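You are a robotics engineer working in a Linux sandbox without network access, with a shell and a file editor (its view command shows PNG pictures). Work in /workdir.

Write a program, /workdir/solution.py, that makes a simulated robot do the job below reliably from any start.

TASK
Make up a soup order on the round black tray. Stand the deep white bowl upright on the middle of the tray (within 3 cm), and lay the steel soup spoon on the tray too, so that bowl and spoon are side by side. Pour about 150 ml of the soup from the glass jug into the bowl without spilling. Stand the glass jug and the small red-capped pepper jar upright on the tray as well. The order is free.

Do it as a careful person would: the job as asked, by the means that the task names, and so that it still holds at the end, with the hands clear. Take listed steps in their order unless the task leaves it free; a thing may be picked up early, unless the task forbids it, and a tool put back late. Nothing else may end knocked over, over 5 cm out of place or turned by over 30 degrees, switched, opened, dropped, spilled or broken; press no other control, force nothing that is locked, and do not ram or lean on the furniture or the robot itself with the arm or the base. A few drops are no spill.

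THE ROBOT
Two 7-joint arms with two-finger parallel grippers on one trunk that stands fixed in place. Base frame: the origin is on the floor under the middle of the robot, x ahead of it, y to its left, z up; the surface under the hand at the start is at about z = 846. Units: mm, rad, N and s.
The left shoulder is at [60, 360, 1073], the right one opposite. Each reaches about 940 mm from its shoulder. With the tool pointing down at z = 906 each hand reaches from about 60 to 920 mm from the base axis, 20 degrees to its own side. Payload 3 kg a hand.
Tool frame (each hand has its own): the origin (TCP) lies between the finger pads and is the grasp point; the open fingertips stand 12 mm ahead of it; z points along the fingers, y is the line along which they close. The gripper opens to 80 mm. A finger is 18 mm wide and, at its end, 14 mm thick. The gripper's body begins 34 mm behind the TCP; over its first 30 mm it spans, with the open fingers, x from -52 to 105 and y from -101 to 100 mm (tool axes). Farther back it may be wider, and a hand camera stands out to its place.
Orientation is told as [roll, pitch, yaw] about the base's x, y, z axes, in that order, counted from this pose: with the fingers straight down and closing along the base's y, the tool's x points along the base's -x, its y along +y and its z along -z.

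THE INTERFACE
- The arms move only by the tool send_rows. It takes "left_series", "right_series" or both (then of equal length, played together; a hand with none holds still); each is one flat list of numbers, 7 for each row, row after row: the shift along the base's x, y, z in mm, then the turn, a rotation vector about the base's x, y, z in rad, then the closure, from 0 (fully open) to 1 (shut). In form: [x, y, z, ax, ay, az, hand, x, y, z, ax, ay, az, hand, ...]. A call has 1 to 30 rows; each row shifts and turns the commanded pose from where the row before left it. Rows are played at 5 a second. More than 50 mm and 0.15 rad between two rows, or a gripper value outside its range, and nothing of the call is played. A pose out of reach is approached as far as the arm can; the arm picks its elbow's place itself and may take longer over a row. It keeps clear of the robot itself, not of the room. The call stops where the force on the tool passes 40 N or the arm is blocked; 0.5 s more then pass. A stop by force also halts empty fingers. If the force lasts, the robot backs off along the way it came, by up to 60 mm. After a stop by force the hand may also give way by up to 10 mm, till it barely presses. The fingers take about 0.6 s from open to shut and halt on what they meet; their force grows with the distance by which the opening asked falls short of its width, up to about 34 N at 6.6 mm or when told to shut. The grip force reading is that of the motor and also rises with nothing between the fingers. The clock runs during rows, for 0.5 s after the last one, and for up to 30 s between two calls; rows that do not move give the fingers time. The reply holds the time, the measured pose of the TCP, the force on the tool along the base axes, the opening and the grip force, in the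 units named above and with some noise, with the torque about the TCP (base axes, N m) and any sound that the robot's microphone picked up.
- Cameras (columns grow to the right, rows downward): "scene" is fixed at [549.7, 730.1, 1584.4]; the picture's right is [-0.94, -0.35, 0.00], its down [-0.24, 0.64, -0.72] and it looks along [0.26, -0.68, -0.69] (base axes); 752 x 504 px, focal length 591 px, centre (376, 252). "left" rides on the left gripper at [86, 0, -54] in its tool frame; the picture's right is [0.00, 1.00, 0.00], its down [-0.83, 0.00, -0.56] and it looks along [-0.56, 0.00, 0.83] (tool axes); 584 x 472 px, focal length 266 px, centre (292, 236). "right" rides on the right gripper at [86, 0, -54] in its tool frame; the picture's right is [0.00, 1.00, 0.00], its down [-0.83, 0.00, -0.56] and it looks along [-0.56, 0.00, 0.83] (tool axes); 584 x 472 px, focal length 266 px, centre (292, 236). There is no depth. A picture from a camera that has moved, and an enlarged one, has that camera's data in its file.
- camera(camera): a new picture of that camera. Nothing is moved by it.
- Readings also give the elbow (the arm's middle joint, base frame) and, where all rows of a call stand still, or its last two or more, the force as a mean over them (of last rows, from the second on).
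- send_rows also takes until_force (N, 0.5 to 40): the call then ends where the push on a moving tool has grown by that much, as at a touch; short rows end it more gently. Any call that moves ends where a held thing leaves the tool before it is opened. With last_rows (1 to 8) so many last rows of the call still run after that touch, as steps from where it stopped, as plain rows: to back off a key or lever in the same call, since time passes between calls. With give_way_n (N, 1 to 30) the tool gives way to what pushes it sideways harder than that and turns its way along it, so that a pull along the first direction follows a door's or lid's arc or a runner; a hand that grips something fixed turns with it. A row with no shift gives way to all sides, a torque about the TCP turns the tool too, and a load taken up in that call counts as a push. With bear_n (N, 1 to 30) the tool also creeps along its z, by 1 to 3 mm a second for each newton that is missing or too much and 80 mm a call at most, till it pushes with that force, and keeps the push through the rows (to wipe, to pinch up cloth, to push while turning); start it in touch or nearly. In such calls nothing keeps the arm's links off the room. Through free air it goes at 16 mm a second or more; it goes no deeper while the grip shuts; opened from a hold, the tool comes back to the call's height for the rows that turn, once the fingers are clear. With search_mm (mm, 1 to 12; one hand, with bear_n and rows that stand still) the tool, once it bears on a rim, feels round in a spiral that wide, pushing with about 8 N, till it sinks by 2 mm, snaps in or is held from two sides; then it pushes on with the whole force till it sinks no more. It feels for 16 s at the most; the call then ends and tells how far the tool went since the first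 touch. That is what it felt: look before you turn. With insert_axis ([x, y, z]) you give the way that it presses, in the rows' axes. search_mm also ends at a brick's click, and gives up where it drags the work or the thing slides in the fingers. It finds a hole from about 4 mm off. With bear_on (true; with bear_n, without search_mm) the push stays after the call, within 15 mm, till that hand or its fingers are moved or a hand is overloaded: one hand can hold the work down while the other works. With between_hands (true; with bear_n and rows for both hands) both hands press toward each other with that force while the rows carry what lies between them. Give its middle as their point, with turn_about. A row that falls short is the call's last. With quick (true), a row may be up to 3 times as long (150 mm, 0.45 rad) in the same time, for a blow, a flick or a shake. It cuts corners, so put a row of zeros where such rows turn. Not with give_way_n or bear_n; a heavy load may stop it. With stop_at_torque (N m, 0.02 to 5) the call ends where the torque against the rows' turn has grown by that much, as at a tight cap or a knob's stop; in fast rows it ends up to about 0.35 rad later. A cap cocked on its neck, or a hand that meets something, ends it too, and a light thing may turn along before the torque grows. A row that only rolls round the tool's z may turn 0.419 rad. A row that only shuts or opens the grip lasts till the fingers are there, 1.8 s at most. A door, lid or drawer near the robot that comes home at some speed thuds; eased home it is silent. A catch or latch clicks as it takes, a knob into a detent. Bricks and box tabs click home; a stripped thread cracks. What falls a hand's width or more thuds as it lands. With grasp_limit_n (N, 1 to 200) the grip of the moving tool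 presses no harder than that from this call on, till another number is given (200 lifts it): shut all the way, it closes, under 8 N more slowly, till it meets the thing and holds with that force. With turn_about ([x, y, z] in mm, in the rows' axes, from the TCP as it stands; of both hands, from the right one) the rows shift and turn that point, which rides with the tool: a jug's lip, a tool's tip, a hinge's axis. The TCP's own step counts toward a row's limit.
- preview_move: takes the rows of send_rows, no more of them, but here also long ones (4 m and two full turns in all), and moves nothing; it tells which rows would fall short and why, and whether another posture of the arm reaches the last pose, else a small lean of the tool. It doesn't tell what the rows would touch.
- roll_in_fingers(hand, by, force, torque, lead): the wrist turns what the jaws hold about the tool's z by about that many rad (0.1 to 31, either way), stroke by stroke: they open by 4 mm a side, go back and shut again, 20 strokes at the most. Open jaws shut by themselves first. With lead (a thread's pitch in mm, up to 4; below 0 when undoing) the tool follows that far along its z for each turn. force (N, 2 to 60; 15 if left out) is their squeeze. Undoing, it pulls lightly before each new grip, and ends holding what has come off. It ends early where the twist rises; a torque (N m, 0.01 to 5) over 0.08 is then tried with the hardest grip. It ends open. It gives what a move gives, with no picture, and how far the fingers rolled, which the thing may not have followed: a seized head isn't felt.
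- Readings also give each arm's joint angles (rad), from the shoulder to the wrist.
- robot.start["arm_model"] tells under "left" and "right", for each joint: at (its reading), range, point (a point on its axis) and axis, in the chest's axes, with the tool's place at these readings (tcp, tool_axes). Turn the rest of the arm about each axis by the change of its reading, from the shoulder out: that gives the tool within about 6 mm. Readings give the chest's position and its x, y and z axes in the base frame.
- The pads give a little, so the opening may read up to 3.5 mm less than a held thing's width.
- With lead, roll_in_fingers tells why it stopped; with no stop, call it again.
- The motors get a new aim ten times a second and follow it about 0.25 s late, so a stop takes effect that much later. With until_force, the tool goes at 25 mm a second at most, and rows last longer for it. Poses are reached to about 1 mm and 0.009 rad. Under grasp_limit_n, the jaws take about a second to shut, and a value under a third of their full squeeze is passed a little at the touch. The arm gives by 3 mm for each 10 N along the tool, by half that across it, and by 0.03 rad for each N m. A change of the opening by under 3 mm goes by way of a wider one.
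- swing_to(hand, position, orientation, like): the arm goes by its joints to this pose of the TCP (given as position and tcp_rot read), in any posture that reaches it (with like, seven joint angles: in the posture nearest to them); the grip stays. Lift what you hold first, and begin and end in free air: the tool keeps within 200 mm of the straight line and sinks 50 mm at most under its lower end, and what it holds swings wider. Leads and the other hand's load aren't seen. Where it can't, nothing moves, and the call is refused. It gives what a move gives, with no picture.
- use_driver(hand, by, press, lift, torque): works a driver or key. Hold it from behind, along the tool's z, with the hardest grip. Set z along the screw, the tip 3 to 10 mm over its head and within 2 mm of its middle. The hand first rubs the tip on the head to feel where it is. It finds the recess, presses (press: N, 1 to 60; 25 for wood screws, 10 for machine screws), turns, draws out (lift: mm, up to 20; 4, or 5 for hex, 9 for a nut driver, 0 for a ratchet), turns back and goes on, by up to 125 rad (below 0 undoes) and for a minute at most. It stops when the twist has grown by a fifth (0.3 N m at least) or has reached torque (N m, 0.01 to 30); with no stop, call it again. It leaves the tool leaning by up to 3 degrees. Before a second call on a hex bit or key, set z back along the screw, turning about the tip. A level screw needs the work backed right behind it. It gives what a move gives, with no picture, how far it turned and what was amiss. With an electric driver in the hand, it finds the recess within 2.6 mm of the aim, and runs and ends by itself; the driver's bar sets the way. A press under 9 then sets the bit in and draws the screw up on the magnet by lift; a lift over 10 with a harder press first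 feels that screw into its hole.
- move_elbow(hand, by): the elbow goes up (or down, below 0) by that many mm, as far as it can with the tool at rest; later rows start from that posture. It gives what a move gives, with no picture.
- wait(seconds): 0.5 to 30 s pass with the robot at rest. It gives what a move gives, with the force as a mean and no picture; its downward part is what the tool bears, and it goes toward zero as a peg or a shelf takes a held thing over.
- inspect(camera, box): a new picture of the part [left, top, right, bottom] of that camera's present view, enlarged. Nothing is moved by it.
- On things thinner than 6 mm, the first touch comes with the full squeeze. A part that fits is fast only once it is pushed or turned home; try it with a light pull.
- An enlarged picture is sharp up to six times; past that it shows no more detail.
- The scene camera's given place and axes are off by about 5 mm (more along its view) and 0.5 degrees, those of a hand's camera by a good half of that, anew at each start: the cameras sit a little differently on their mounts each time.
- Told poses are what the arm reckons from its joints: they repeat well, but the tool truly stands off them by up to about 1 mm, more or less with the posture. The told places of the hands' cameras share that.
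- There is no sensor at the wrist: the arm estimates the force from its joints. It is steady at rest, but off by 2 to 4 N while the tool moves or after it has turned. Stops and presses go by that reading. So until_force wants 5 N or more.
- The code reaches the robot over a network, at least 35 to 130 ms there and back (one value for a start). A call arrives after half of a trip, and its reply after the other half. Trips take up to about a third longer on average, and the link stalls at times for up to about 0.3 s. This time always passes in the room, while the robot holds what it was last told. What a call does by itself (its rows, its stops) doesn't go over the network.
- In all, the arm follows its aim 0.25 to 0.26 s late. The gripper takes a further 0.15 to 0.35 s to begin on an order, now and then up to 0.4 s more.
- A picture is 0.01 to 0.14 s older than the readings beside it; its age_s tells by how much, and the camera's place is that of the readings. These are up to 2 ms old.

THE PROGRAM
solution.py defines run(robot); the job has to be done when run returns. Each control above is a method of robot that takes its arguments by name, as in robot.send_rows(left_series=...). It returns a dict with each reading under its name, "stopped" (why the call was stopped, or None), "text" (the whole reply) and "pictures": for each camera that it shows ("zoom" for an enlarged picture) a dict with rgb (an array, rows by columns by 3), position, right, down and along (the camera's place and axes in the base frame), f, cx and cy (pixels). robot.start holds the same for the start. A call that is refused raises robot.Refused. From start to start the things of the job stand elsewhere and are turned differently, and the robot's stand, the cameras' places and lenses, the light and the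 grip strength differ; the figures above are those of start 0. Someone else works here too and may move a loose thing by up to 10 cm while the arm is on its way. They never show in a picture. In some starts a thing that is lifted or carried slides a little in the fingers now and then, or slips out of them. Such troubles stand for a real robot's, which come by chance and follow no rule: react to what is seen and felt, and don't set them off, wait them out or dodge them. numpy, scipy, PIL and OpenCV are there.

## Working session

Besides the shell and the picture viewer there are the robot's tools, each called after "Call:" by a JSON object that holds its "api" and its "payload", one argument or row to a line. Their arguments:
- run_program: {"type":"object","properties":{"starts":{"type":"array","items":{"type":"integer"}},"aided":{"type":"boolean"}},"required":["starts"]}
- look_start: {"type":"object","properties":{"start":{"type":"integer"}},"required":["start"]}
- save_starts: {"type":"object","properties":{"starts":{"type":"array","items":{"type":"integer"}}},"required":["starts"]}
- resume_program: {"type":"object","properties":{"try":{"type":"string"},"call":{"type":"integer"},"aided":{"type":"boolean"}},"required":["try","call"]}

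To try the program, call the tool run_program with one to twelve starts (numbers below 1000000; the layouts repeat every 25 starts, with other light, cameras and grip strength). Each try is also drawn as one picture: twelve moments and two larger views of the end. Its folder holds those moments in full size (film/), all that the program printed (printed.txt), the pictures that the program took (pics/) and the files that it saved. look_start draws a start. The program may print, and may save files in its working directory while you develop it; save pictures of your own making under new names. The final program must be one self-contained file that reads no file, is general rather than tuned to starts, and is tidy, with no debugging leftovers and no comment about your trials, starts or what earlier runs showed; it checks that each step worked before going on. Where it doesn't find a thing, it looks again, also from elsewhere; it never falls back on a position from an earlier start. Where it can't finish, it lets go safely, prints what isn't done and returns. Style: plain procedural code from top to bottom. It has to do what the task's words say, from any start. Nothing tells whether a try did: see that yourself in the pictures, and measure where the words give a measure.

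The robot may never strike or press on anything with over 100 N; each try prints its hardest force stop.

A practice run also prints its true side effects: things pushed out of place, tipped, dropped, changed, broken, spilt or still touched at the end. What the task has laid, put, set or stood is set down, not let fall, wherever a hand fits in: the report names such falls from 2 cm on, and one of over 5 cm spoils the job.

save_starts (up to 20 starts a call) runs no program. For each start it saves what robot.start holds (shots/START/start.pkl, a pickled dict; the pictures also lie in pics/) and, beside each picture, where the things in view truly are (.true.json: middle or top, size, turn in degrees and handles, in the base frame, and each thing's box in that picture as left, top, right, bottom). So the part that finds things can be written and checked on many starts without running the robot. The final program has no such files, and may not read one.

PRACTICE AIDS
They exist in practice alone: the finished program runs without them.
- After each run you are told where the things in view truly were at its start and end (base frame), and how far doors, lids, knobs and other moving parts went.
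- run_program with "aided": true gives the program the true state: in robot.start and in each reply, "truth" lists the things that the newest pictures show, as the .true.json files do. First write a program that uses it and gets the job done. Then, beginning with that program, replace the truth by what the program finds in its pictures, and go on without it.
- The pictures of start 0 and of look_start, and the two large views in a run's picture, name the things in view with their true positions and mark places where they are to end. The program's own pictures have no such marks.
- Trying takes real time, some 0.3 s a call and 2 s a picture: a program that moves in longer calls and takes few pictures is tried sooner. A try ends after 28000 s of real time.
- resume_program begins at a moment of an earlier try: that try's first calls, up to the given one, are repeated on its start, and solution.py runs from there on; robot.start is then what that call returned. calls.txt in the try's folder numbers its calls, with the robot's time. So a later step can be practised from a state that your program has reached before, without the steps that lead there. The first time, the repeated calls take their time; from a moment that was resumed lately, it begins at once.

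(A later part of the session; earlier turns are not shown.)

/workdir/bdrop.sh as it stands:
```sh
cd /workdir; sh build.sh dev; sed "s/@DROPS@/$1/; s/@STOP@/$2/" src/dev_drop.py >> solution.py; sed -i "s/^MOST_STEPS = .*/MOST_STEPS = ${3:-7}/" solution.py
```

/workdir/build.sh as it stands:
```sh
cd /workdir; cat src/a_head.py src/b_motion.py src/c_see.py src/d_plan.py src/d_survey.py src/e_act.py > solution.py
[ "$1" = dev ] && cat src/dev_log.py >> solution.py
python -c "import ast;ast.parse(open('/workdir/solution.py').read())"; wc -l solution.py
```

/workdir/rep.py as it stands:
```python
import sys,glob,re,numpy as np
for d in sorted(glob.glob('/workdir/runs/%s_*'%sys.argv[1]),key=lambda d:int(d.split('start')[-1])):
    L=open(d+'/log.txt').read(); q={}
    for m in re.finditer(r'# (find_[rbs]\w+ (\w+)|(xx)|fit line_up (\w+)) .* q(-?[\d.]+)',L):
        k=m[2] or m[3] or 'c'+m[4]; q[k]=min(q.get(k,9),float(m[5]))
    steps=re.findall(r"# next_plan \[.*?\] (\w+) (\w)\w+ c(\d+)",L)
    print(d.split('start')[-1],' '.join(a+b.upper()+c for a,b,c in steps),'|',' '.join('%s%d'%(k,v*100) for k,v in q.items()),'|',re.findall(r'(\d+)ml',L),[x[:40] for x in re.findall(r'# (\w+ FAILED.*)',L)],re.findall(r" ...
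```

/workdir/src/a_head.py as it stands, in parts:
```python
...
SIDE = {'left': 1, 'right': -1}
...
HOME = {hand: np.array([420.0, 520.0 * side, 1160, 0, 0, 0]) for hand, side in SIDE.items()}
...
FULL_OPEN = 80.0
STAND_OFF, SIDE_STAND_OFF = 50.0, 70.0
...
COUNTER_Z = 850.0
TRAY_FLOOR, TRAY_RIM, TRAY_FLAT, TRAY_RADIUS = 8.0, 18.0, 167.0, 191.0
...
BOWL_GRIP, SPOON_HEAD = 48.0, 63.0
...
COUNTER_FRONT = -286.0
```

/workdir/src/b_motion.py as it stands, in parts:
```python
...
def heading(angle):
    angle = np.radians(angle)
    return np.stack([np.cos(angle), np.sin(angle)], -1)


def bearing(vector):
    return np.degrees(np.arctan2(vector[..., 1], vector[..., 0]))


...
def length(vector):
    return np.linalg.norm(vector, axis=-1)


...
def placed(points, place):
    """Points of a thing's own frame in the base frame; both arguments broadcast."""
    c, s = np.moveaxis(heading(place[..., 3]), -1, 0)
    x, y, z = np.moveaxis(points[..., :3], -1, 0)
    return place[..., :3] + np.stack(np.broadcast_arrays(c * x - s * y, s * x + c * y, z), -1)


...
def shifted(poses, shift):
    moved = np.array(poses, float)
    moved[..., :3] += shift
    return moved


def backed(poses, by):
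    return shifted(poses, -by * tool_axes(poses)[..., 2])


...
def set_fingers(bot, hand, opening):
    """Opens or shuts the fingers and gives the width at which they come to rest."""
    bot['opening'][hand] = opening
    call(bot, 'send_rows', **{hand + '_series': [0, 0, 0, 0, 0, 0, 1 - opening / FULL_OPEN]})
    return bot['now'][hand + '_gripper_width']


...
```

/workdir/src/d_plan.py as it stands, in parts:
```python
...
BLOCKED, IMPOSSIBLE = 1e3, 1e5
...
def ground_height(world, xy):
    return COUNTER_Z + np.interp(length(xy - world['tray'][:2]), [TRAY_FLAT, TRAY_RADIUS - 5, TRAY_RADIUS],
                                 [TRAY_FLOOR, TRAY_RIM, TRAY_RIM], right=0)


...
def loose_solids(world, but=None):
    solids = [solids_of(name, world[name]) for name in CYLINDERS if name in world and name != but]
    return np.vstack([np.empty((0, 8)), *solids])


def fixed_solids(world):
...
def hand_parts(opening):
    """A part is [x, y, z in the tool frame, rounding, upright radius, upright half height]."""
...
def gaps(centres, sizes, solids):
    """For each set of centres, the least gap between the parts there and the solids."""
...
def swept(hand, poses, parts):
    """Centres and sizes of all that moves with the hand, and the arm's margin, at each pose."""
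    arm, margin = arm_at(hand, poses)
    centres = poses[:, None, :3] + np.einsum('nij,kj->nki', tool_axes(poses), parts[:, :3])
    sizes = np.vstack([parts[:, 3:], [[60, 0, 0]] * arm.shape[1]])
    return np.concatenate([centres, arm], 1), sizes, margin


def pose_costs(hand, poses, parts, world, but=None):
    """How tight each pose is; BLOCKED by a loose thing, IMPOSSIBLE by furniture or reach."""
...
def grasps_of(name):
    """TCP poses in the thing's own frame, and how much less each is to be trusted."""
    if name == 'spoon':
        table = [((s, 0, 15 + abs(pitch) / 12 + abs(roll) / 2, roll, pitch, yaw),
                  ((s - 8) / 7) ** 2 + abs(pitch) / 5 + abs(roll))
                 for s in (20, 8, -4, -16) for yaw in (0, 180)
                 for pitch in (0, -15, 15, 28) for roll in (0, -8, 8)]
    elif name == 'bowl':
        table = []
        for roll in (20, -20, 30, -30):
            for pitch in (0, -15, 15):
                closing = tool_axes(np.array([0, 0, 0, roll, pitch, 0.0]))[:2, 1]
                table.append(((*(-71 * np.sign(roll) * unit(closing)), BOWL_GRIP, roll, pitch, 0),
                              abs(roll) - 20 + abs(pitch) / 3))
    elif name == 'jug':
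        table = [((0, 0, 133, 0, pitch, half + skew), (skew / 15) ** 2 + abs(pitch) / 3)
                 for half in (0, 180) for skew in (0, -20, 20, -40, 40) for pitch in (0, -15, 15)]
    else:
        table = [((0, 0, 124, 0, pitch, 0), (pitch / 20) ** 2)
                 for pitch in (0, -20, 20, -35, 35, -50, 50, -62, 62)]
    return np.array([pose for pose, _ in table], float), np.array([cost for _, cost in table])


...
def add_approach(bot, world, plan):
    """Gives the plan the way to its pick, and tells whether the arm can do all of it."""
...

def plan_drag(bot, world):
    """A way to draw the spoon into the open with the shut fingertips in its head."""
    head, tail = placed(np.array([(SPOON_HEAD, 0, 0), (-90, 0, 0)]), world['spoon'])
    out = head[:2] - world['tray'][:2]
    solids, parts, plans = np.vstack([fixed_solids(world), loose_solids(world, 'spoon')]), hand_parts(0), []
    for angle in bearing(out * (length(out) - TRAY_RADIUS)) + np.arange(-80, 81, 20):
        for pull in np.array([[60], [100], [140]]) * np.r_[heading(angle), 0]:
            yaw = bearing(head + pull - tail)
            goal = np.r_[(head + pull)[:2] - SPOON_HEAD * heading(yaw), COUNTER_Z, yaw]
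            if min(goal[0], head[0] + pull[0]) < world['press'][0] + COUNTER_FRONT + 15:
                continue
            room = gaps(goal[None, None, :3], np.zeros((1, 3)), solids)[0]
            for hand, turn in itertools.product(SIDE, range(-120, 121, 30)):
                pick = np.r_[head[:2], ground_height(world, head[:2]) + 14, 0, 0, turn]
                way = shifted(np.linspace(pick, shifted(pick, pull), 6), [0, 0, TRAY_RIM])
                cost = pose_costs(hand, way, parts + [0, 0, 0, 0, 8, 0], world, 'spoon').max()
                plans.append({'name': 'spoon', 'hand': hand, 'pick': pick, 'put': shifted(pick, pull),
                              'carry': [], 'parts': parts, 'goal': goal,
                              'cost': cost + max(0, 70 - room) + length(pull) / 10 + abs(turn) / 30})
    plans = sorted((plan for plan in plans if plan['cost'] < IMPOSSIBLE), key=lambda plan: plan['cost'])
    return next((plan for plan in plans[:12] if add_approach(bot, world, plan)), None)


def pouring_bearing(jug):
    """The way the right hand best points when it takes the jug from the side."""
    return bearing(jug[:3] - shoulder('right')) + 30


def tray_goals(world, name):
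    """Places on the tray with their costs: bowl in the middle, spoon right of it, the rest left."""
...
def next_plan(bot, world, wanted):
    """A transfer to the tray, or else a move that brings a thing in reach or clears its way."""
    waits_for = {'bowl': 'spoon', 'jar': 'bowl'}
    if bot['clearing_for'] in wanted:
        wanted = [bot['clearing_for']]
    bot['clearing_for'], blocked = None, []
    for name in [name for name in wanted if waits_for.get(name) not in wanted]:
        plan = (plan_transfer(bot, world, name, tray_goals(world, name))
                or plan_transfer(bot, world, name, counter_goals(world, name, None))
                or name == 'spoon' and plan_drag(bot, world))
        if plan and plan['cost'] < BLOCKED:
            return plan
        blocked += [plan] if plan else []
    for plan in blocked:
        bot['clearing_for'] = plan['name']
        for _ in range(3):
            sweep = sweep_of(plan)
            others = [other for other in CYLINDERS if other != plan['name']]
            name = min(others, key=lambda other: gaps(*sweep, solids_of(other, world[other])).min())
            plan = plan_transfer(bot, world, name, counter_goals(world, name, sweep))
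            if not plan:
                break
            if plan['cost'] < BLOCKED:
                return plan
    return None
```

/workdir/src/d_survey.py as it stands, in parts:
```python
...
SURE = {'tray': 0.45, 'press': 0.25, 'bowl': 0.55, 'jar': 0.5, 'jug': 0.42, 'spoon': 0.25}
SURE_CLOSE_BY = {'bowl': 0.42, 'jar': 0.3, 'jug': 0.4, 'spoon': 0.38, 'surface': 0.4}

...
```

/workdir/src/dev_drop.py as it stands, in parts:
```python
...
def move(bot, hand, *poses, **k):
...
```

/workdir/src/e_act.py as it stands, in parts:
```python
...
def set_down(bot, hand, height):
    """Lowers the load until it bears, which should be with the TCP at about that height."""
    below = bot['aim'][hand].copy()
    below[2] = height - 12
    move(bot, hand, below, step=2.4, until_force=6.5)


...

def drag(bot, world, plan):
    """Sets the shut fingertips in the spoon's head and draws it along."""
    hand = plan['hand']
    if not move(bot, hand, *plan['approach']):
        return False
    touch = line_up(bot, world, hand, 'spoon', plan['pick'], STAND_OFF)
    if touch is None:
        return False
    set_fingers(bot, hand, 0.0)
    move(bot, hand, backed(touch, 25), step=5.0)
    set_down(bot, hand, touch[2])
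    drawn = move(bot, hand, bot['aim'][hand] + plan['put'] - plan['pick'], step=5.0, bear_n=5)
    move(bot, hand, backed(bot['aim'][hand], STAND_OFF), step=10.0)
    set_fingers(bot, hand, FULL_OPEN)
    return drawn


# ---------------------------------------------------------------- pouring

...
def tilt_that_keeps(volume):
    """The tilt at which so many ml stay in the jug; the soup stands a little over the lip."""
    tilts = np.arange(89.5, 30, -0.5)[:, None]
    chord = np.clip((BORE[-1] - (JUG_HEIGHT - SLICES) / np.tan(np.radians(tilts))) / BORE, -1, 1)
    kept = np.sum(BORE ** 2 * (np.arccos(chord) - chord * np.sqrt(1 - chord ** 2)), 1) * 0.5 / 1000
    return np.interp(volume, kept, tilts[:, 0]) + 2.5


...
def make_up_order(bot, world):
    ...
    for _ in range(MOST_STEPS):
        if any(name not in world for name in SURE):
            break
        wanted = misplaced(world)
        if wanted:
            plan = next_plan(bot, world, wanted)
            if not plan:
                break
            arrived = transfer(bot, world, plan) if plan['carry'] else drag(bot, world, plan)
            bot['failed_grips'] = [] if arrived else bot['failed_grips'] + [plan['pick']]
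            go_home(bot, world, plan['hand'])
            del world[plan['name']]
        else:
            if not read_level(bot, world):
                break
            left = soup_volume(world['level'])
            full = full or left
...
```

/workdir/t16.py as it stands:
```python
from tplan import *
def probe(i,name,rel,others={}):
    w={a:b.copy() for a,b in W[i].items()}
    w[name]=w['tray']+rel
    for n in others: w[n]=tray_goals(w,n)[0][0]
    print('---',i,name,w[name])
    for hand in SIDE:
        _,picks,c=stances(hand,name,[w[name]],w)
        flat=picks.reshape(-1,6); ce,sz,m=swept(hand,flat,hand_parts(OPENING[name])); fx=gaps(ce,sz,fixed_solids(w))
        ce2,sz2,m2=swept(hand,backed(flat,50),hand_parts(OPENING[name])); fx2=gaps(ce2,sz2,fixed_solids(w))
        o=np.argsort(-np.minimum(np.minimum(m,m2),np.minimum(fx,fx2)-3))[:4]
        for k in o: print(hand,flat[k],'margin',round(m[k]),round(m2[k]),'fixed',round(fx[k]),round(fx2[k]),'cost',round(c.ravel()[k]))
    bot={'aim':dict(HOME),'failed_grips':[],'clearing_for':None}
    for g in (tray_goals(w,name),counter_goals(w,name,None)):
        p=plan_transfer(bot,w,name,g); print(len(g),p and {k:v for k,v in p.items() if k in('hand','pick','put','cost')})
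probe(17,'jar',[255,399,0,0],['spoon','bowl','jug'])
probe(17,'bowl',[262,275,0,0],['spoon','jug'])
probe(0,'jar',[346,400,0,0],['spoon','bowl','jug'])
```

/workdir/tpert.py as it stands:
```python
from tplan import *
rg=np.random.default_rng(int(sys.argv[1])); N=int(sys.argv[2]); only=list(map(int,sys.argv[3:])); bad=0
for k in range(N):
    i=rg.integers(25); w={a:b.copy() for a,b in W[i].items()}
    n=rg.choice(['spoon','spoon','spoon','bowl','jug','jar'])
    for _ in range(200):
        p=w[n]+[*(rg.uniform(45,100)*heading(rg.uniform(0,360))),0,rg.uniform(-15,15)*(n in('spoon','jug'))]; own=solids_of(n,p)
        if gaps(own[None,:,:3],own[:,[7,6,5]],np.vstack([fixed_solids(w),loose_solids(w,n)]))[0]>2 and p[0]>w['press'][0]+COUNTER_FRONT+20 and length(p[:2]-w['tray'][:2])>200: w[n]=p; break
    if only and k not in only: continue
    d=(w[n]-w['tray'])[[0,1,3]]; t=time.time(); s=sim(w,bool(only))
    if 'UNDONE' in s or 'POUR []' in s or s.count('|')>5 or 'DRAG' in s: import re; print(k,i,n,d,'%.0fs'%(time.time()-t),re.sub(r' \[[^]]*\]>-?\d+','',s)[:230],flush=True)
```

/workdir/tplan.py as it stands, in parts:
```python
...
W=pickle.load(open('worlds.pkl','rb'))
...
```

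```bash
cd /workdir && python - <<'E'
import re
p='src/d_plan.py'; s=open(p).read()
a=s.index('def plan_drag'); b=s.index('def pouring_bearing')
s=s[:a]+'''def plan_drag(bot, world):
    """A way to draw the spoon into the open with the shut fingertips in its head, or None."""
    head, tail = placed(np.array([(SPOON_HEAD, 0, 0), (-90, 0, 0)]), world['spoon'])[:, :2]
    solids = np.vstack([fixed_solids(world), loose_solids(world, 'spoon')])
    parts, plans = hand_parts(16), []
    for angle, distance in itertools.product(range(0, 360, 20), (60, 100, 140)):
        line = np.linspace(head, head + distance * heading(angle), 8)
        from_rim = np.abs(length(line - world['tray'][:2]) - TRAY_RADIUS)
        yaw = bearing(line[-1] - tail)
        goal = np.r_[line[-1] - SPOON_HEAD * heading(yaw), COUNTER_Z, yaw]
        if (from_rim[1:].min() < min(from_rim[0] + 2, 35)
                or min(goal[0], line[-1, 0]) < world['press'][0] + COUNTER_FRONT + 30):
            continue
        room = gaps(goal[None, None, :3], np.zeros((1, 3)), solids)[0]
        for hand, pitch, turn in itertools.product(SIDE, (0, -20, 20), range(-120, 121, 40)):
            way = np.c_[line, np.tile([ground_height(world, head) + 14, 0, pitch, turn], (8, 1))]
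            cost = pose_costs(hand, shifted(way, [0, 0, 12]), parts, world, 'spoon').max()
            cost += max(0, 70 - room) + distance / 10 + abs(turn) / 30 + abs(pitch) / 2
            plans.append({'name': 'spoon', 'hand': hand, 'pick': way[0], 'carry': [], 'put': way[-1],
                          'goal': goal, 'cost': cost})
    plans.sort(key=lambda plan: plan['cost'])
    return next((plan for plan in plans[:12] if plan['cost'] < BLOCKED and add_approach(bot, world, plan)),
                None)


'''+s[b:]
s=s.replace('''            if plan['cost'] < BLOCKED:
                return plan
    return None
''','''            if plan['cost'] < BLOCKED:
                return plan
    return plan_drag(bot, world) if 'spoon' in wanted else None
''')
s=s.replace("for pitch in (0, -20, 20, -35, 35, -50, 50, -62, 62)]","for pitch in (0, -20, 20, -35, 35, -50, 50, -62, 62, -74)]")
open(p,'w').write(s)
p='src/e_act.py'; s=open(p).read()
a=s.index('def drag'); b=s.index('# ---------------------------------------------------------------- pouring')
s=s[:a]+'''def drag(bot, plan):
    """Sets the shut fingertips in the spoon's head and draws it along."""
    hand, drawn = plan['hand'], False
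    set_fingers(bot, hand, 0.0)
    if move(bot, hand, *plan['approach']) and move(bot, hand, shifted(plan['pick'], [0, 0, 22]), step=5.0):
        set_down(bot, hand, plan['pick'][2])
        drawn = move(bot, hand, bot['aim'][hand] + plan['put'] - plan['pick'], step=5.0, bear_n=5)
    move(bot, hand, backed(bot['aim'][hand], STAND_OFF), step=10.0)
    set_fingers(bot, hand, FULL_OPEN)
    return drawn


'''+s[b:]
s=s.replace("else drag(bot, world, plan)","else drag(bot, plan)")
s=s.replace("tilts[:, 0]) + 2.5","tilts[:, 0]) + 2.9")
open(p,'w').write(s)
p='src/d_survey.py'; s=open(p).read()
s=s.replace("'spoon': 0.38, 'surface'","'spoon': 0.34, 'surface'")
open(p,'w').write(s)
E
python tpert.py 2 100 10 23 44 50 71 | grep -E "^[0-9]"; python tpert.py 1 100 13 16 20 27 | grep -E "^[0-9]"
```

```text
10 0 jar [330. 485.   0.] 4s  | spoon r c18 | bowl l c5 | jug l c23 STUCK['jar'] UNDONE
23 18 jar [327. 340.   0.] 4s  | spoon l c20 | bowl l c5 | jug l c23 STUCK['jar'] UNDONE
44 23 jar [309. 480.   0.] 4s  | spoon r c11 | bowl r c6 | jug r c27 STUCK['jar'] UNDONE
50 19 jar [283. 408.   0.] 4s  | spoon r c9 | bowl l c6 | jug l c21 STUCK['jar'] UNDONE
71 13 jar [346. 367.   0.] 4s  | spoon r c14 | bowl l c5 | jug l c16 STUCK['jar'] UNDONE
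13 1 spoon [ 92. 366. -98.] 7s  | jug l c14 STUCK['spoon', 'bowl', 'jar'] UNDONE
16 1 spoon [ 91. 328. -94.] 6s  | jug l c14 STUCK['spoon', 'bowl', 'jar'] UNDONE
20 17 jar [255. 399.   0.] 3s  | spoon r c21 | bowl l c8 | jug l c24 STUCK['jar'] UNDONE
27 17 bowl [262. 275.   0.] 5s  | spoon r c21 | jug l c18 STUCK['bowl', 'jar'] UNDONE
```

```bash
cd /workdir && cat > t17.py <<'E'
from tplan import *
w={a:b.copy() for a,b in W[1].items()}
w['spoon']=w['tray']+[92,366,0,-98]; w['jug']=tray_goals(w,'jug')[0][0]
head=placed(np.array([63,0,0.]),w['spoon'])
print(head-w['tray'][:3], length(head[:2]-w['bowl'][:2]))
R=[]
for hand in SIDE:
  for pitch in (0,-20,20,-35,35):
    for turn in range(-180,181,20):
        p=np.array([[*head[:2],864+12,0,pitch,turn]])
        c,sz,m=swept(hand,p,hand_parts(16))
        R.append((gaps(c,sz,loose_solids(w,'spoon'))[0],gaps(c,sz,fixed_solids(w))[0],m[0],hand,pitch,turn))
R.sort(key=lambda r:-min(r[:3]))
for r in R[:10]: print(r)
bot={'aim':dict(HOME),'failed_grips':[],'clearing_for':None}
print(plan_drag(bot,w))
E
python t17.py; cat >> t16.py <<'E'
probe(0,'jar',[330,485,0,0],['spoon','bowl','jug'])
probe(18,'jar',[327,340,0,0],['spoon','bowl','jug'])
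probe(23,'jar',[309,480,0,0],['spoon','bowl','jug'])
E
python t16.py | grep -v right
```

```text
[ 83. 304.   0.] 111.11721871193583
(np.float64(20.253215789794922), np.float64(48.21162796020508), np.float64(56.73994918102062), 'right', 35, 160)
(np.float64(19.04278564453125), np.float64(51.39971923828125), np.float64(39.043699768273996), 'right', 20, 160)
(np.float64(17.73279571533203), np.float64(63.79540252685547), np.float64(25.970754983528877), 'right', 35, 140)
(np.float64(16.38711929321289), np.float64(43.20767593383789), np.float64(30.507041412564966), 'right', 35, 180)
(np.float64(16.031173706054688), np.float64(62.629547119140625), np.float64(18.698788998438204), 'right', 20, 140)
(np.float64(16.38711929321289), np.float64(43.20767593383789), np.float64(13.911535274986306), 'left', 35, -180)
(np.float64(13.810844421386719), np.float64(48.21162796020508), np.float64(56.73994918102062), 'right', -35, -20)
(np.float64(13.36236572265625), np.float64(49.490291595458984), np.float64(40.412118986370004), 'left', 20, -180)
(np.float64(13.36236572265625), np.float64(49.490291595458984), np.float64(54.23270132348512), 'right', 20, 180)
(np.float64(12.902725219726562), np.float64(66.37527465820312), np.float64(28.59023299849281), 'left', 35, 120)
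None
--- 17 jar [975. 144. 850.   0.]
left [ 975.  144.  974.    0.   62. -195.] margin -7 23 fixed 6 21 cost 100039
left [975. 144. 974.   0. -62. -15.] margin -7 23 fixed 6 21 cost 100039
left [975. 144. 974.   0. -62.   0.] margin -8 17 fixed 5 37 cost 100040
left [ 975.  144.  974.    0.   62. -180.] margin -8 17 fixed 5 37 cost 100040
3 None
16 None
--- 17 bowl [982.  20. 850.   0.]
left [ 926.   64.  898.   30.   15. -120.] margin -17 11 fixed 74 82 cost 101195
left [926.  64. 898. -30. -15.  60.] margin -17 11 fixed 77 98 cost 101072
left [911.  28. 898. -30.  15.  75.] margin -17 10 fixed 58 85 cost 100041
left [ 911.   28.  898.   30.  -15. -105.] margin -17 10 fixed 84 66 cost 101213
1 None
16 None
--- 0 jar [1016.  245.  850.    0.]
left [1016.  245.  974.    0.   62. -180.] margin -28 10 fixed 7 38 cost 100067
left [1016.  245.  974.    0.  -62.    0.] margin -28 10 fixed 7 38 cost 100067
left [1016.  245.  974.    0.  -62.  -15.] margin -29 9 fixed 16 15 cost 100059
left [1016.  245.  974.    0.   62. -195.] margin -29 9 fixed 16 15 cost 100059
3 None
16 None
--- 0 jar [1000.  330.  850.    0.]
left [1000.  330.  974.    0.   50. -180.] margin -10 5 fixed -8 23 cost 100070
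left [1000.  330.  974.    0.   50. -165.] margin -15 20 fixed 5 26 cost 100049
left [1000.  330.  974.    0.  -50.   15.] margin -15 20 fixed 5 25 cost 100049
left [1000.  330.  974.    0.  -50.    0.] margin -10 5 fixed -13 -11 cost 100085
3 None
16 None
--- 18 jar [997. 285. 850.   0.]
left [ 997.  285.  974.    0.   62. -180.] margin -6 22 fixed 41 74 cost 100022
left [997. 285. 974.   0. -62.   0.] margin -6 22 fixed 46 74 cost 100022
left [997. 285. 974.   0. -62. -15.] margin -7 18 fixed 35 60 cost 100023
left [997. 285. 974.   0. -62.  15.] margin -9 18 fixed 35 48 cost 100026
3 None
16 None
--- 23 jar [979. 175. 850.   0.]
left [ 979.  175.  974.    0.   50. -180.] margin -9 15 fixed -4 24 cost 100061
left [979. 175. 974.   0. -50.   0.] margin -9 15 fixed -8 -6 cost 100070
left [ 979.  175.  974.    0.   50. -195.] margin -7 5 fixed -10 22 cost 100073
left [ 979.  175.  974.    0.   50. -165.] margin -18 13 fixed -6 26 cost 100076
3 None
16 None
```

```bash
cd /workdir && python - <<'E'
p='src/d_plan.py'; s=open(p).read()
a=s.index('def plan_drag'); b=s.index('def pouring_bearing')
s=s[:a]+'''def plan_drag(bot, world):
    """A way to draw the spoon into the open with the shut fingertips in its head, or None."""
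    head, tail = placed(np.array([(SPOON_HEAD, 0, 0), (-90, 0, 0)]), world['spoon'])[:, :2]
    solids = np.vstack([fixed_solids(world), loose_solids(world, 'spoon')])
    touches = np.array([(*head, ground_height(world, head) + 14, 0, pitch, turn)
                        for pitch in (0, -15, 15, -30, 30) for turn in range(-200, 201, 20)])
    plans = []
    for hand, angle, distance in itertools.product(SIDE, range(0, 360, 20), (60, 100, 140)):
        pulls = np.linspace(np.zeros(6), np.r_[distance * heading(angle), 0, 0, 0, 0], 8)
        line = head + pulls[:, :2]
        from_rim = np.abs(length(line - world['tray'][:2]) - TRAY_RADIUS)
        yaw = bearing(line[-1] - tail)
        goal = np.r_[line[-1] - SPOON_HEAD * heading(yaw), COUNTER_Z, yaw]
        if (from_rim[1:].min() < min(from_rim[0] + 2, 35)
                or min(goal[0], line[-1, 0]) < world['press'][0] + COUNTER_FRONT + 30):
            continue
        ways = shifted(touches[:, None] + pulls, [0, 0, 12]).reshape(-1, 6)
        costs = pose_costs(hand, ways, hand_parts(16), world, 'spoon').reshape(len(touches), -1).max(1)
        costs += np.abs(touches[:, 4]) / 2 + np.abs(touches[:, 5]) / 30
        touch, room = touches[np.argmin(costs)], gaps(goal[None, None, :3], np.zeros((1, 3)), solids)[0]
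        plans.append({'name': 'spoon', 'hand': hand, 'pick': touch, 'carry': [], 'put': touch + pulls[-1],
                      'goal': goal, 'cost': costs.min() + max(0, 70 - room) + distance / 10})
    plans = sorted((plan for plan in plans if plan['cost'] < BLOCKED), key=lambda plan: plan['cost'])
    return next((plan for plan in plans[:12] if add_approach(bot, world, plan)), None)


'''+s[b:]
s=s.replace(", -62, 62, -74)]",", -62, 62)]")
open(p,'w').write(s)
E
python tpert.py 1 100 13 16 | grep -E "^[0-9]"; (python tpert.py 3 100 > /tmp/p3.txt &  python tpert.py 4 100 > /tmp/p4.txt; wait); cat /tmp/p3.txt /tmp/p4.txt
```

```text
13 1 spoon [ 92. 366. -98.] 11s  | jug l c14 | DRAG spoon r c24 | spoon r c52 | bowl r c21 | jar l c11 POUR [0, 6, -6, 12, -12, 18, 24] LV 10
16 1 spoon [ 91. 328. -94.] 9s  | jug l c14 | DRAG spoon l c33 | spoon r c63 | bowl r c21 | jar l c11 POUR [0, 6, -6, 12, -12, 18, 24] LV 10
58 0 jar [344. 446.   0.] 2s  | spoon r c18 | bowl l c5 | jug l c23 STUCK['jar'] UNDONE
60 14 jar [308. 408.   0.] 2s  | spoon r c10 | bowl l c6 | jug l c24 STUCK['jar'] UNDONE
69 1 spoon [101. 377. -98.] 6s  | jug l c14 | DRAG spoon l c25 | spoon r c77 | bowl r c21 | jar l c11 POUR [0, 6, -6, 12, -12, 18, 24] LV 10
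90 17 bowl [262. 261.   0.] 3s  | spoon r c21 | jug l c18 STUCK['bowl', 'jar'] UNDONE
94 23 jar [306. 394.   0.] 4s  | spoon r c11 | bowl r c6 | jug r c27 STUCK['jar'] UNDONE
0 18 jar [344. 410.   0.] 4s  | spoon l c20 | bowl l c5 | jug l c23 STUCK['jar'] UNDONE
25 17 jar [256. 390.   0.] 4s  | spoon r c21 | bowl l c8 | jug l c24 STUCK['jar'] UNDONE
38 1 spoon [ 91. 314. -96.] 14s  | jug l c14 | DRAG spoon l c30 | DRAG spoon r c23 | PARK jug l c50 | PARK bowl l c42 | spoon l c71 | bowl l c21 | jar l c11 | jug l c17 POUR [0, 6, -6, 12, -12, 18, 24] LV 10
47 21 spoon [-22. 216. 172.] 4s  | DRAG spoon r c10 | spoon r c13 | bowl r c5 | jug r c22 | jar r c32 POUR [0, 6, -6, 12, -12, 18, 24] LV 14
62 6 spoon [ 11. 207.   6.] 13s  | DRAG spoon l c43 | jug l c17 | PARK bowl l c15 | PARK jar l c9 | spoon r c9 | bowl l c18 | jar r c9 POUR [0, 6, -6, 12, -12, 18, 24] LV 9
```

```bash
cd /workdir && python - <<'E'
p='src/d_plan.py'; s=open(p).read()
s=s.replace("""                 for pitch in (0, -20, 20, -35, 35, -50, 50, -62, 62)]
""","""                 for pitch in (0, -20, 20, -35, 35, -50, 50, -62, 62)]
        table += [((8 * np.sign(pitch), 0, 124, 0, pitch, 0), 40) for pitch in (-50, 50, -62, 62)]
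""")
open(p,'w').write(s)
E
python tpert.py 2 100 10 23 44 50 71 | grep -E "^[0-9]"; python tpert.py 4 100 0 25 | grep -E "^[0-9]"; python tplan.py 0 13 18 21 22 23 | grep -o "jar [lr].*"; sh bdrop.sh "{'bowl': [(135, 250)]}" "'bowl'" 6
```

```text
10 0 jar [330. 485.   0.] 4s  | spoon r c18 | bowl l c5 | jug l c23 STUCK['jar'] UNDONE
44 23 jar [309. 480.   0.] 3s  | spoon r c11 | bowl r c6 | jug r c27 STUCK['jar'] UNDONE
50 19 jar [283. 408.   0.] 3s  | spoon r c9 | bowl l c6 | jug l c21 STUCK['jar'] UNDONE
71 13 jar [346. 367.   0.] 4s  | spoon r c14 | bowl l c5 | jug l c16 STUCK['jar'] UNDONE
0 18 jar [344. 410.   0.] 3s  | spoon l c20 | bowl l c5 | jug l c23 STUCK['jar'] UNDONE
25 17 jar [256. 390.   0.] 3s  | spoon r c21 | bowl l c8 | jug l c24 STUCK['jar'] UNDONE
jar l c32 [0, -50, -15]>-90 POUR [0, -6, 6, -12, 12, 18, 24] LV 9
jar l c18 [0, -35, 0]>-75 POUR [0, -6, 6, -12, 12, 18, 24] LV 9
jar l c15 [0, -35, 0]>-75 POUR [0, -6, 6, -12, 12, 18, 24] LV 7
jar r c32 [0, 62, 195]>105 POUR [0, 6, -6, 12, -12, 18, 24] LV 14
jar r c29 [0, 62, 195]>105 POUR [0, 6, -6, 12, -12, 18, 24] LV 14
jar l c34 [0, -50, 0]>-90 POUR [0, 6, -6, 12, -12, 18, 24] LV 11
1208 solution.py
```

Call:
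{"api": "run_program", "payload": {
  "starts": [0,7,9,14,20,23],
  "aided": true
}}

```text
start 0: the program ran to its end; ended at 138 s after 74 calls; force stops 0; side effects: none; picture: runs/019_start0/film.png
truly, at the start (base frame, mm): deep bowl middle [855.0, 104.0, 883.0], turned -90.0 degrees; round serving tray middle [670.0, -155.0, 859.0], turned -90.0 degrees; soup spoon middle [633.0, 184.0, 858.0], turned 40.0 degrees; small glass jug middle [608.0, 338.0, 924.0], turned -112.0 degrees; spice jar middle [977.0, 251.0, 917.0], turned -20.0 degrees; sandwich press switch middle [699.0, 390.0, 878.0], turned to -7.0 degrees (shut -7.0, open 7.0); oblong plate middle [971.0, -150.0, 1053.0], turned -89.0 degrees; oblong plate middle [973.0, -147.0, 1042.0], turned -89.0 degrees; oblong plate middle [973.0, -150.0, 1032.0], turned -89.0 degrees; oblong plate middle [973.0, -147.0, 1021.0], turned -91.0 degrees; oblong plate middle [970.0, -149.0, 1010.0], turned -91.0 degrees; sandwich press plate middle [813.0, 500.0, 943.0], turned to -0.0 degrees (shut 0.0, open 100.0); oblong plate middle [974.0, -147.0, 1000.0], turned -91.0 degrees; oblong plate middle [973.0, -148.0, 989.0], turned -91.0 degrees; oblong plate middle [973.0, -148.0, 979.0], turned -91.0 degrees; oblong plate middle [973.0, -149.0, 968.0], turned -90.0 degrees
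truly, at the end (base frame, mm): deep bowl middle [683.0, -156.0, 891.0], turned -110.0 degrees; round serving tray middle [670.0, -155.0, 859.0], turned -90.0 degrees; soup spoon middle [674.0, -288.0, 866.0], turned -1.0 degrees; small glass jug middle [608.0, 338.0, 924.0], turned -112.0 degrees; spice jar middle [977.0, 251.0, 917.0], turned -20.0 degrees; fridge counter cutlery drawer middle [689.0, -108.0, 728.0], slid to 0.0 (shut 0.0, open 344.0); oblong plate middle [972.0, -148.0, 937.0], turned -92.0 degrees; oblong plate middle [973.0, -147.0, 947.0], turned -90.0 degrees; oblong plate middle [973.0, -148.0, 958.0], turned -90.0 degrees; oblong plate middle [973.0, -149.0, 968.0], turned -90.0 degrees; oblong plate middle [971.0, -148.0, 916.0], turned -91.0 degrees; oblong plate middle [973.0, -148.0, 979.0], turned -91.0 degrees; oblong plate middle [973.0, -148.0, 989.0], turned -91.0 degrees; oblong plate middle [973.0, -150.0, 926.0], turned -91.0 degrees; oblong plate middle [970.0, -149.0, 1010.0], turned -91.0 degrees; oblong plate middle [974.0, -147.0, 1000.0], turned -91.0 degrees
truly, parts that move: sandwich press switch turns from -7 (shut) to 7 (open) degrees: -7 at the start, -7 to -7 on the way, -7 at the end; sandwich press plate turns from 0 (shut) to 100 (open) degrees: -0 at the start, -0 to -0 on the way, -0 at the end; fridge counter cutlery drawer slides from 0 (shut) to 344 (open) mm: 0 at the start, 0 to 0 on the way, 0 at the end; fridge counter right door turns from 0 (shut) to 105 (open) degrees: 0 at the start, 0 to 0 on the way, 0 at the end
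DROP bowl 175 ([66, 153, -1, 0], 10)
The bowl did not arrive.

start 7: the program ran to its end; ended at 163 s after 85 calls; force stops 0; side effects: none; picture: runs/019_start7/film.png
truly, at the start (base frame, mm): deep bowl middle [855.0, 4.0, 883.0], turned -90.0 degrees; round serving tray middle [670.0, -255.0, 859.0], turned -90.0 degrees; soup spoon middle [623.0, 55.0, 858.0], turned 70.0 degrees; small glass jug middle [631.0, 234.0, 924.0], turned -63.0 degrees; spice jar middle [779.0, 150.0, 917.0], turned 176.0 degrees; sandwich press switch middle [699.0, 290.0, 878.0], turned to -7.0 degrees (shut -7.0, open 7.0); sandwich press plate middle [813.0, 400.0, 943.0], turned to -0.0 degrees (shut 0.0, open 100.0)
truly, at the end (base frame, mm): deep bowl middle [680.0, -258.0, 891.0], turned -83.0 degrees; round serving tray middle [670.0, -255.0, 859.0], turned -90.0 degrees; soup spoon middle [672.0, -378.0, 866.0], turned 1.0 degrees; small glass jug middle [631.0, 234.0, 924.0], turned -63.0 degrees; spice jar middle [779.0, 150.0, 917.0], turned 176.0 degrees; fridge counter cutlery drawer middle [689.0, -208.0, 728.0], slid to 0.0 (shut 0.0, open 344.0); oblong plate middle [972.0, -248.0, 937.0], turned -92.0 degrees; oblong plate middle [971.0, -248.0, 916.0], turned -91.0 degrees; oblong plate middle [973.0, -247.0, 947.0], turned -90.0 degrees; oblong plate middle [973.0, -248.0, 958.0], turned -90.0 degrees; oblong plate middle [973.0, -249.0, 968.0], turned -90.0 degrees; oblong plate middle [973.0, -248.0, 979.0], turned -91.0 degrees; oblong plate middle [973.0, -248.0, 989.0], turned -91.0 degrees; oblong plate middle [973.0, -250.0, 926.0], turned -91.0 degrees; oblong plate middle [970.0, -249.0, 1010.0], turned -91.0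 degrees; oblong plate middle [972.0, -249.0, 905.0], turned -91.0 degrees
truly, parts that move: sandwich press switch turns from -7 (shut) to 7 (open) degrees: -7 at the start, -7 to -7 on the way, -7 at the end; sandwich press plate turns from 0 (shut) to 100 (open) degrees: -0 at the start, -0 to -0 on the way, -0 at the end; toaster browning dial turns from 0 (shut) to 250 (open) degrees: 100 at the start, 100 to 100 on the way, 100 at the end; wall power strip switch turns from -12 (shut) to 12 (open) degrees: 12 at the start, 12 to 12 on the way, 12 at the end; fridge counter cutlery drawer slides from 0 (shut) to 344 (open) mm: 0 at the start, 0 to 0 on the way, 0 at the end; fridge counter right door turns from 0 (shut) to 105 (open) degrees: 0 at the start, 0 to 0 on the way, 0 at the end
The spoon is not where it was.
DROP bowl 176 ([81, 153, 8, 0], 5)
The bowl did not arrive.

start 9: the program ran to its end; ended at 141 s after 74 calls; force stops 0; side effects: none; picture: runs/019_start9/film.png
truly, at the start (base frame, mm): deep bowl middle [855.0, 4.0, 883.0], turned -90.0 degrees; round serving tray middle [670.0, -255.0, 859.0], turned -90.0 degrees; soup spoon middle [597.0, 131.0, 858.0], turned -92.0 degrees; small glass jug middle [584.0, 392.0, 924.0], turned 106.0 degrees; spice jar middle [845.0, 181.0, 917.0], turned 42.0 degrees; sandwich press switch middle [699.0, 290.0, 878.0], turned to -7.0 degrees (shut -7.0, open 7.0); sandwich press plate middle [813.0, 400.0, 943.0], turned to -0.0 degrees (shut 0.0, open 100.0); sandwich press middle [836.0, 400.0, 884.0], turned -90.0 degrees
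truly, at the end (base frame, mm): deep bowl middle [681.0, -263.0, 891.0], turned -97.0 degrees; round serving tray middle [670.0, -255.0, 859.0], turned -90.0 degrees; soup spoon middle [667.0, -378.0, 866.0], turned 0.0 degrees; small glass jug middle [584.0, 392.0, 924.0], turned 106.0 degrees; spice jar middle [845.0, 181.0, 917.0], turned 42.0 degrees; fridge counter cutlery drawer middle [689.0, -208.0, 728.0], slid to 0.0 (shut 0.0, open 344.0); oblong plate middle [972.0, -248.0, 937.0], turned -92.0 degrees; oblong plate middle [973.0, -249.0, 968.0], turned -90.0 degrees; oblong plate middle [973.0, -248.0, 958.0], turned -90.0 degrees; oblong plate middle [973.0, -247.0, 947.0], turned -90.0 degrees; oblong plate middle [973.0, -248.0, 979.0], turned -91.0 degrees; oblong plate middle [971.0, -248.0, 916.0], turned -91.0 degrees; oblong plate middle [973.0, -248.0, 989.0], turned -91.0 degrees; oblong plate middle [970.0, -249.0, 1010.0], turned -91.0 degrees; oblong plate middle [973.0, -250.0, 926.0], turned -91.0 degrees; oblong plate middle [974.0, -247.0, 1000.0], turned -91.0 degrees
truly, parts that move: sandwich press switch turns from -7 (shut) to 7 (open) degrees: -7 at the start, -7 to -7 on the way, -7 at the end; sandwich press plate turns from 0 (shut) to 100 (open) degrees: -0 at the start, -0 to -0 on the way, -0 at the end; toaster browning dial turns from 0 (shut) to 250 (open) degrees: 100 at the start, 100 to 100 on the way, 100 at the end; toaster cancel button slides from 0 (shut) to 2 (open) mm: -0 at the start, -0 to -0 on the way, -0 at the end; fridge counter right door turns from 0 (shut) to 105 (open) degrees: 0 at the start, 0 to 0 on the way, 0 at the end; fridge counter cutlery drawer slides from 0 (shut) to 344 (open) mm: 0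 at the start, 0 to 0 on the way, 0 at the end
DROP bowl 184 ([78, 164, 18, 0], 0)
The bowl did not arrive.

start 14: the program ran to its end; ended at 143 s after 74 calls; force stops 0; side effects: none; picture: runs/019_start14/film.png
truly, at the start (base frame, mm): deep bowl middle [855.0, 54.0, 883.0], turned -90.0 degrees; round serving tray middle [670.0, -205.0, 859.0], turned -90.0 degrees; soup spoon middle [629.0, 104.0, 858.0], turned -42.0 degrees; small glass jug middle [593.0, 439.0, 924.0], turned -155.0 degrees; spice jar middle [912.0, 235.0, 917.0], turned -68.0 degrees; oblong plate middle [972.0, -199.0, 1053.0], turned -89.0 degrees; oblong plate middle [973.0, -197.0, 1042.0], turned -89.0 degrees; oblong plate middle [973.0, -200.0, 1032.0], turned -89.0 degrees; oblong plate middle [973.0, -197.0, 1021.0], turned -91.0 degrees; oblong plate middle [970.0, -198.0, 1010.0], turned -91.0 degrees; oblong plate middle [974.0, -197.0, 1000.0], turned -91.0 degrees; oblong plate middle [973.0, -198.0, 989.0], turned -91.0 degrees; oblong plate middle [973.0, -198.0, 979.0], turned -91.0 degrees; oblong plate middle [973.0, -199.0, 968.0], turned -90.0 degrees; oblong plate middle [973.0, -198.0, 958.0], turned -90.0 degrees; oblong plate middle [973.0, -197.0, 947.0], turned -90.0 degrees
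truly, at the end (base frame, mm): deep bowl middle [677.0, -210.0, 891.0], turned -77.0 degrees; round serving tray middle [670.0, -205.0, 859.0], turned -90.0 degrees; soup spoon middle [672.0, -325.0, 866.0], turned 0.0 degrees; small glass jug middle [593.0, 439.0, 924.0], turned -155.0 degrees; spice jar middle [912.0, 235.0, 917.0], turned -68.0 degrees; fridge counter cutlery drawer middle [689.0, -158.0, 728.0], slid to 0.0 (shut 0.0, open 344.0); oblong plate middle [972.0, -198.0, 937.0], turned -92.0 degrees; oblong plate middle [973.0, -197.0, 947.0], turned -90.0 degrees; oblong plate middle [971.0, -198.0, 916.0], turned -91.0 degrees; oblong plate middle [973.0, -198.0, 958.0], turned -90.0 degrees; oblong plate middle [973.0, -199.0, 968.0], turned -90.0 degrees; oblong plate middle [973.0, -198.0, 979.0], turned -91.0 degrees; oblong plate middle [973.0, -198.0, 989.0], turned -91.0 degrees; oblong plate middle [973.0, -200.0, 926.0], turned -91.0 degrees; oblong plate middle [970.0, -198.0, 1010.0], turned -91.0 degrees; oblong plate middle [972.0, -199.0, 905.0], turned -91.0 degrees
truly, parts that move: sandwich press switch turns from -7 (shut) to 7 (open) degrees: -7 at the start, -7 to -7 on the way, -7 at the end; sandwich press plate turns from 0 (shut) to 100 (open) degrees: -0 at the start, -0 to -0 on the way, -0 at the end; toaster browning dial turns from 0 (shut) to 250 (open) degrees: 100 at the start, 100 to 100 on the way, 100 at the end; toaster cancel button slides from 0 (shut) to 2 (open) mm: -0 at the start, -0 to -0 on the way, -0 at the end; fridge counter right door turns from 0 (shut) to 105 (open) degrees: 0 at the start, 0 to 0 on the way, 0 at the end; fridge counter cutlery drawer slides from 0 (shut) to 344 (open) mm: 0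 at the start, 0 to 0 on the way, 0 at the end
DROP bowl 154 ([71, 138, -1, 0], 8)
The bowl did not arrive.

start 20: the program ran to its end; ended at 143 s after 73 calls; force stops 0; side effects: none; picture: runs/019_start20/film.png
truly, at the start (base frame, mm): deep bowl middle [855.0, 4.0, 883.0], turned -90.0 degrees; round serving tray middle [670.0, -255.0, 859.0], turned -90.0 degrees; soup spoon middle [650.0, 35.0, 858.0], turned -90.0 degrees; small glass jug middle [630.0, 189.0, 924.0], turned -90.0 degrees; spice jar middle [812.0, 191.0, 917.0], turned 61.0 degrees; sandwich press switch middle [699.0, 290.0, 878.0], turned to -7.0 degrees (shut -7.0, open 7.0); sandwich press plate middle [813.0, 400.0, 943.0], turned to -0.0 degrees (shut 0.0, open 100.0); sandwich press middle [836.0, 400.0, 884.0], turned -90.0 degrees; oblong plate middle [971.0, -250.0, 1053.0], turned -89.0 degrees
truly, at the end (base frame, mm): deep bowl middle [672.0, -263.0, 891.0], turned -100.0 degrees; round serving tray middle [670.0, -255.0, 859.0], turned -90.0 degrees; soup spoon middle [669.0, -379.0, 866.0], turned 0.0 degrees; small glass jug middle [630.0, 189.0, 924.0], turned -90.0 degrees; spice jar middle [812.0, 191.0, 917.0], turned 61.0 degrees; fridge counter cutlery drawer middle [689.0, -208.0, 728.0], slid to 0.0 (shut 0.0, open 344.0); oblong plate middle [970.0, -249.0, 1010.0], turned -91.0 degrees; oblong plate middle [973.0, -248.0, 979.0], turned -91.0 degrees; oblong plate middle [973.0, -249.0, 968.0], turned -90.0 degrees; oblong plate middle [973.0, -248.0, 958.0], turned -90.0 degrees; oblong plate middle [973.0, -248.0, 989.0], turned -91.0 degrees; oblong plate middle [972.0, -248.0, 937.0], turned -92.0 degrees; oblong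 plate middle [973.0, -247.0, 947.0], turned -90.0 degrees; oblong plate middle [974.0, -247.0, 1000.0], turned -91.0 degrees; oblong plate middle [971.0, -248.0, 916.0], turned -91.0 degrees; oblong plate middle [973.0, -247.0, 1021.0], turned -91.0 degrees
truly, parts that move: sandwich press switch turns from -7 (shut) to 7 (open) degrees: -7 at the start, -7 to -7 on the way, -7 at the end; sandwich press plate turns from 0 (shut) to 100 (open) degrees: -0 at the start, -0 to -0 on the way, -0 at the end; toaster browning dial turns from 0 (shut) to 250 (open) degrees: 100 at the start, 100 to 100 on the way, 100 at the end; wall power strip switch turns from -12 (shut) to 12 (open) degrees: 12 at the start, 12 to 12 on the way, 12 at the end; fridge counter cutlery drawer slides from 0 (shut) to 344 (open) mm: 0 at the start, 0 to 0 on the way, 0 at the end
DROP bowl 211 ([106, 184, -17, 0], 15)
The bowl did not arrive.

start 23: the program ran to its end; ended at 136 s after 74 calls; force stops 0; side effects: none; picture: runs/019_start23/film.png
truly, at the start (base frame, mm): deep bowl middle [855.0, -46.0, 883.0], turned -90.0 degrees; round serving tray middle [670.0, -305.0, 859.0], turned -90.0 degrees; soup spoon middle [608.0, 26.0, 858.0], turned -58.0 degrees; small glass jug middle [611.0, 214.0, 924.0], turned -64.0 degrees; spice jar middle [924.0, 104.0, 917.0], turned 62.0 degrees; sandwich press plate middle [813.0, 350.0, 943.0], turned to -0.0 degrees (shut 0.0, open 100.0)
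truly, at the end (base frame, mm): deep bowl middle [681.0, -312.0, 891.0], turned -84.0 degrees; round serving tray middle [670.0, -305.0, 859.0], turned -90.0 degrees; soup spoon middle [672.0, -427.0, 866.0], turned 0.0 degrees; small glass jug middle [611.0, 214.0, 924.0], turned -64.0 degrees; spice jar middle [924.0, 104.0, 917.0], turned 62.0 degrees; oblong plate middle [972.0, -298.0, 937.0], turned -92.0 degrees; oblong plate middle [973.0, -297.0, 947.0], turned -90.0 degrees; oblong plate middle [971.0, -298.0, 916.0], turned -91.0 degrees; oblong plate middle [973.0, -298.0, 958.0], turned -90.0 degrees; oblong plate middle [973.0, -299.0, 968.0], turned -90.0 degrees; oblong plate middle [973.0, -298.0, 979.0], turned -91.0 degrees; oblong plate middle [973.0, -300.0, 926.0], turned -91.0 degrees; oblong plate middle [973.0, -298.0, 989.0], turned -91.0 degrees; oblong plate middle [970.0, -298.0, 1010.0], turned -91.0 degrees; oblong plate middle [972.0, -299.0, 905.0], turned -91.0 degrees; oblong plate middle [974.0, -297.0, 1000.0], turned -91.0 degrees
truly, parts that move: sandwich press plate turns from 0 (shut) to 100 (open) degrees: -0 at the start, -0 to -0 on the way, -0 at the end; sandwich press switch turns from -7 (shut) to 7 (open) degrees: -7 at the start, -7 to -7 on the way, -7 at the end; toaster lever slides from 0 (shut) to 76 (open) mm: -0 at the start, -0 to -0 on the way, -0 at the end; fridge counter cutlery drawer slides from 0 (shut) to 344 (open) mm: 0 at the start, 0 to 0 on the way, 0 at the end; fridge counter right door turns from 0 (shut) to 105 (open) degrees: 0 at the start, 0 to 0 on the way, 0 at the end
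DROP bowl 168 ([69, 147, 7, 0], 5)
The bowl did not arrive.
```

```bash
cd /workdir && python rep.py 019; sh build.sh dev
```

```text
0 spoonR18 bowlL6 bowlL3 | tray60 press43 bowl88 jar87 jug59 spoon41 cspoon59 cbowl82 | [] [] []
7 spoonR12 spoonR37 bowlR7 bowlL3 | tray57 press42 bowl81 jar83 jug66 spoon38 cspoon18 cbowl86 | [] [] []
9 spoonR14 bowlL6 bowlL3 | tray63 press40 bowl88 jar84 jug73 spoon55 cspoon52 cbowl79 | [] [] []
14 spoonR11 bowlL6 bowlL3 | tray56 press45 bowl88 jar89 jug69 spoon43 cspoon59 cbowl88 | [] [] []
20 spoonR13 bowlL7 bowlL4 | tray73 press41 bowl86 jar80 jug61 spoon42 cspoon59 cbowl74 | [] [] []
23 spoonR12 bowlR6 bowlR3 | tray56 press40 bowl85 jar76 jug62 spoon47 cspoon66 cbowl87 | [] [] []
1208 solution.py
```

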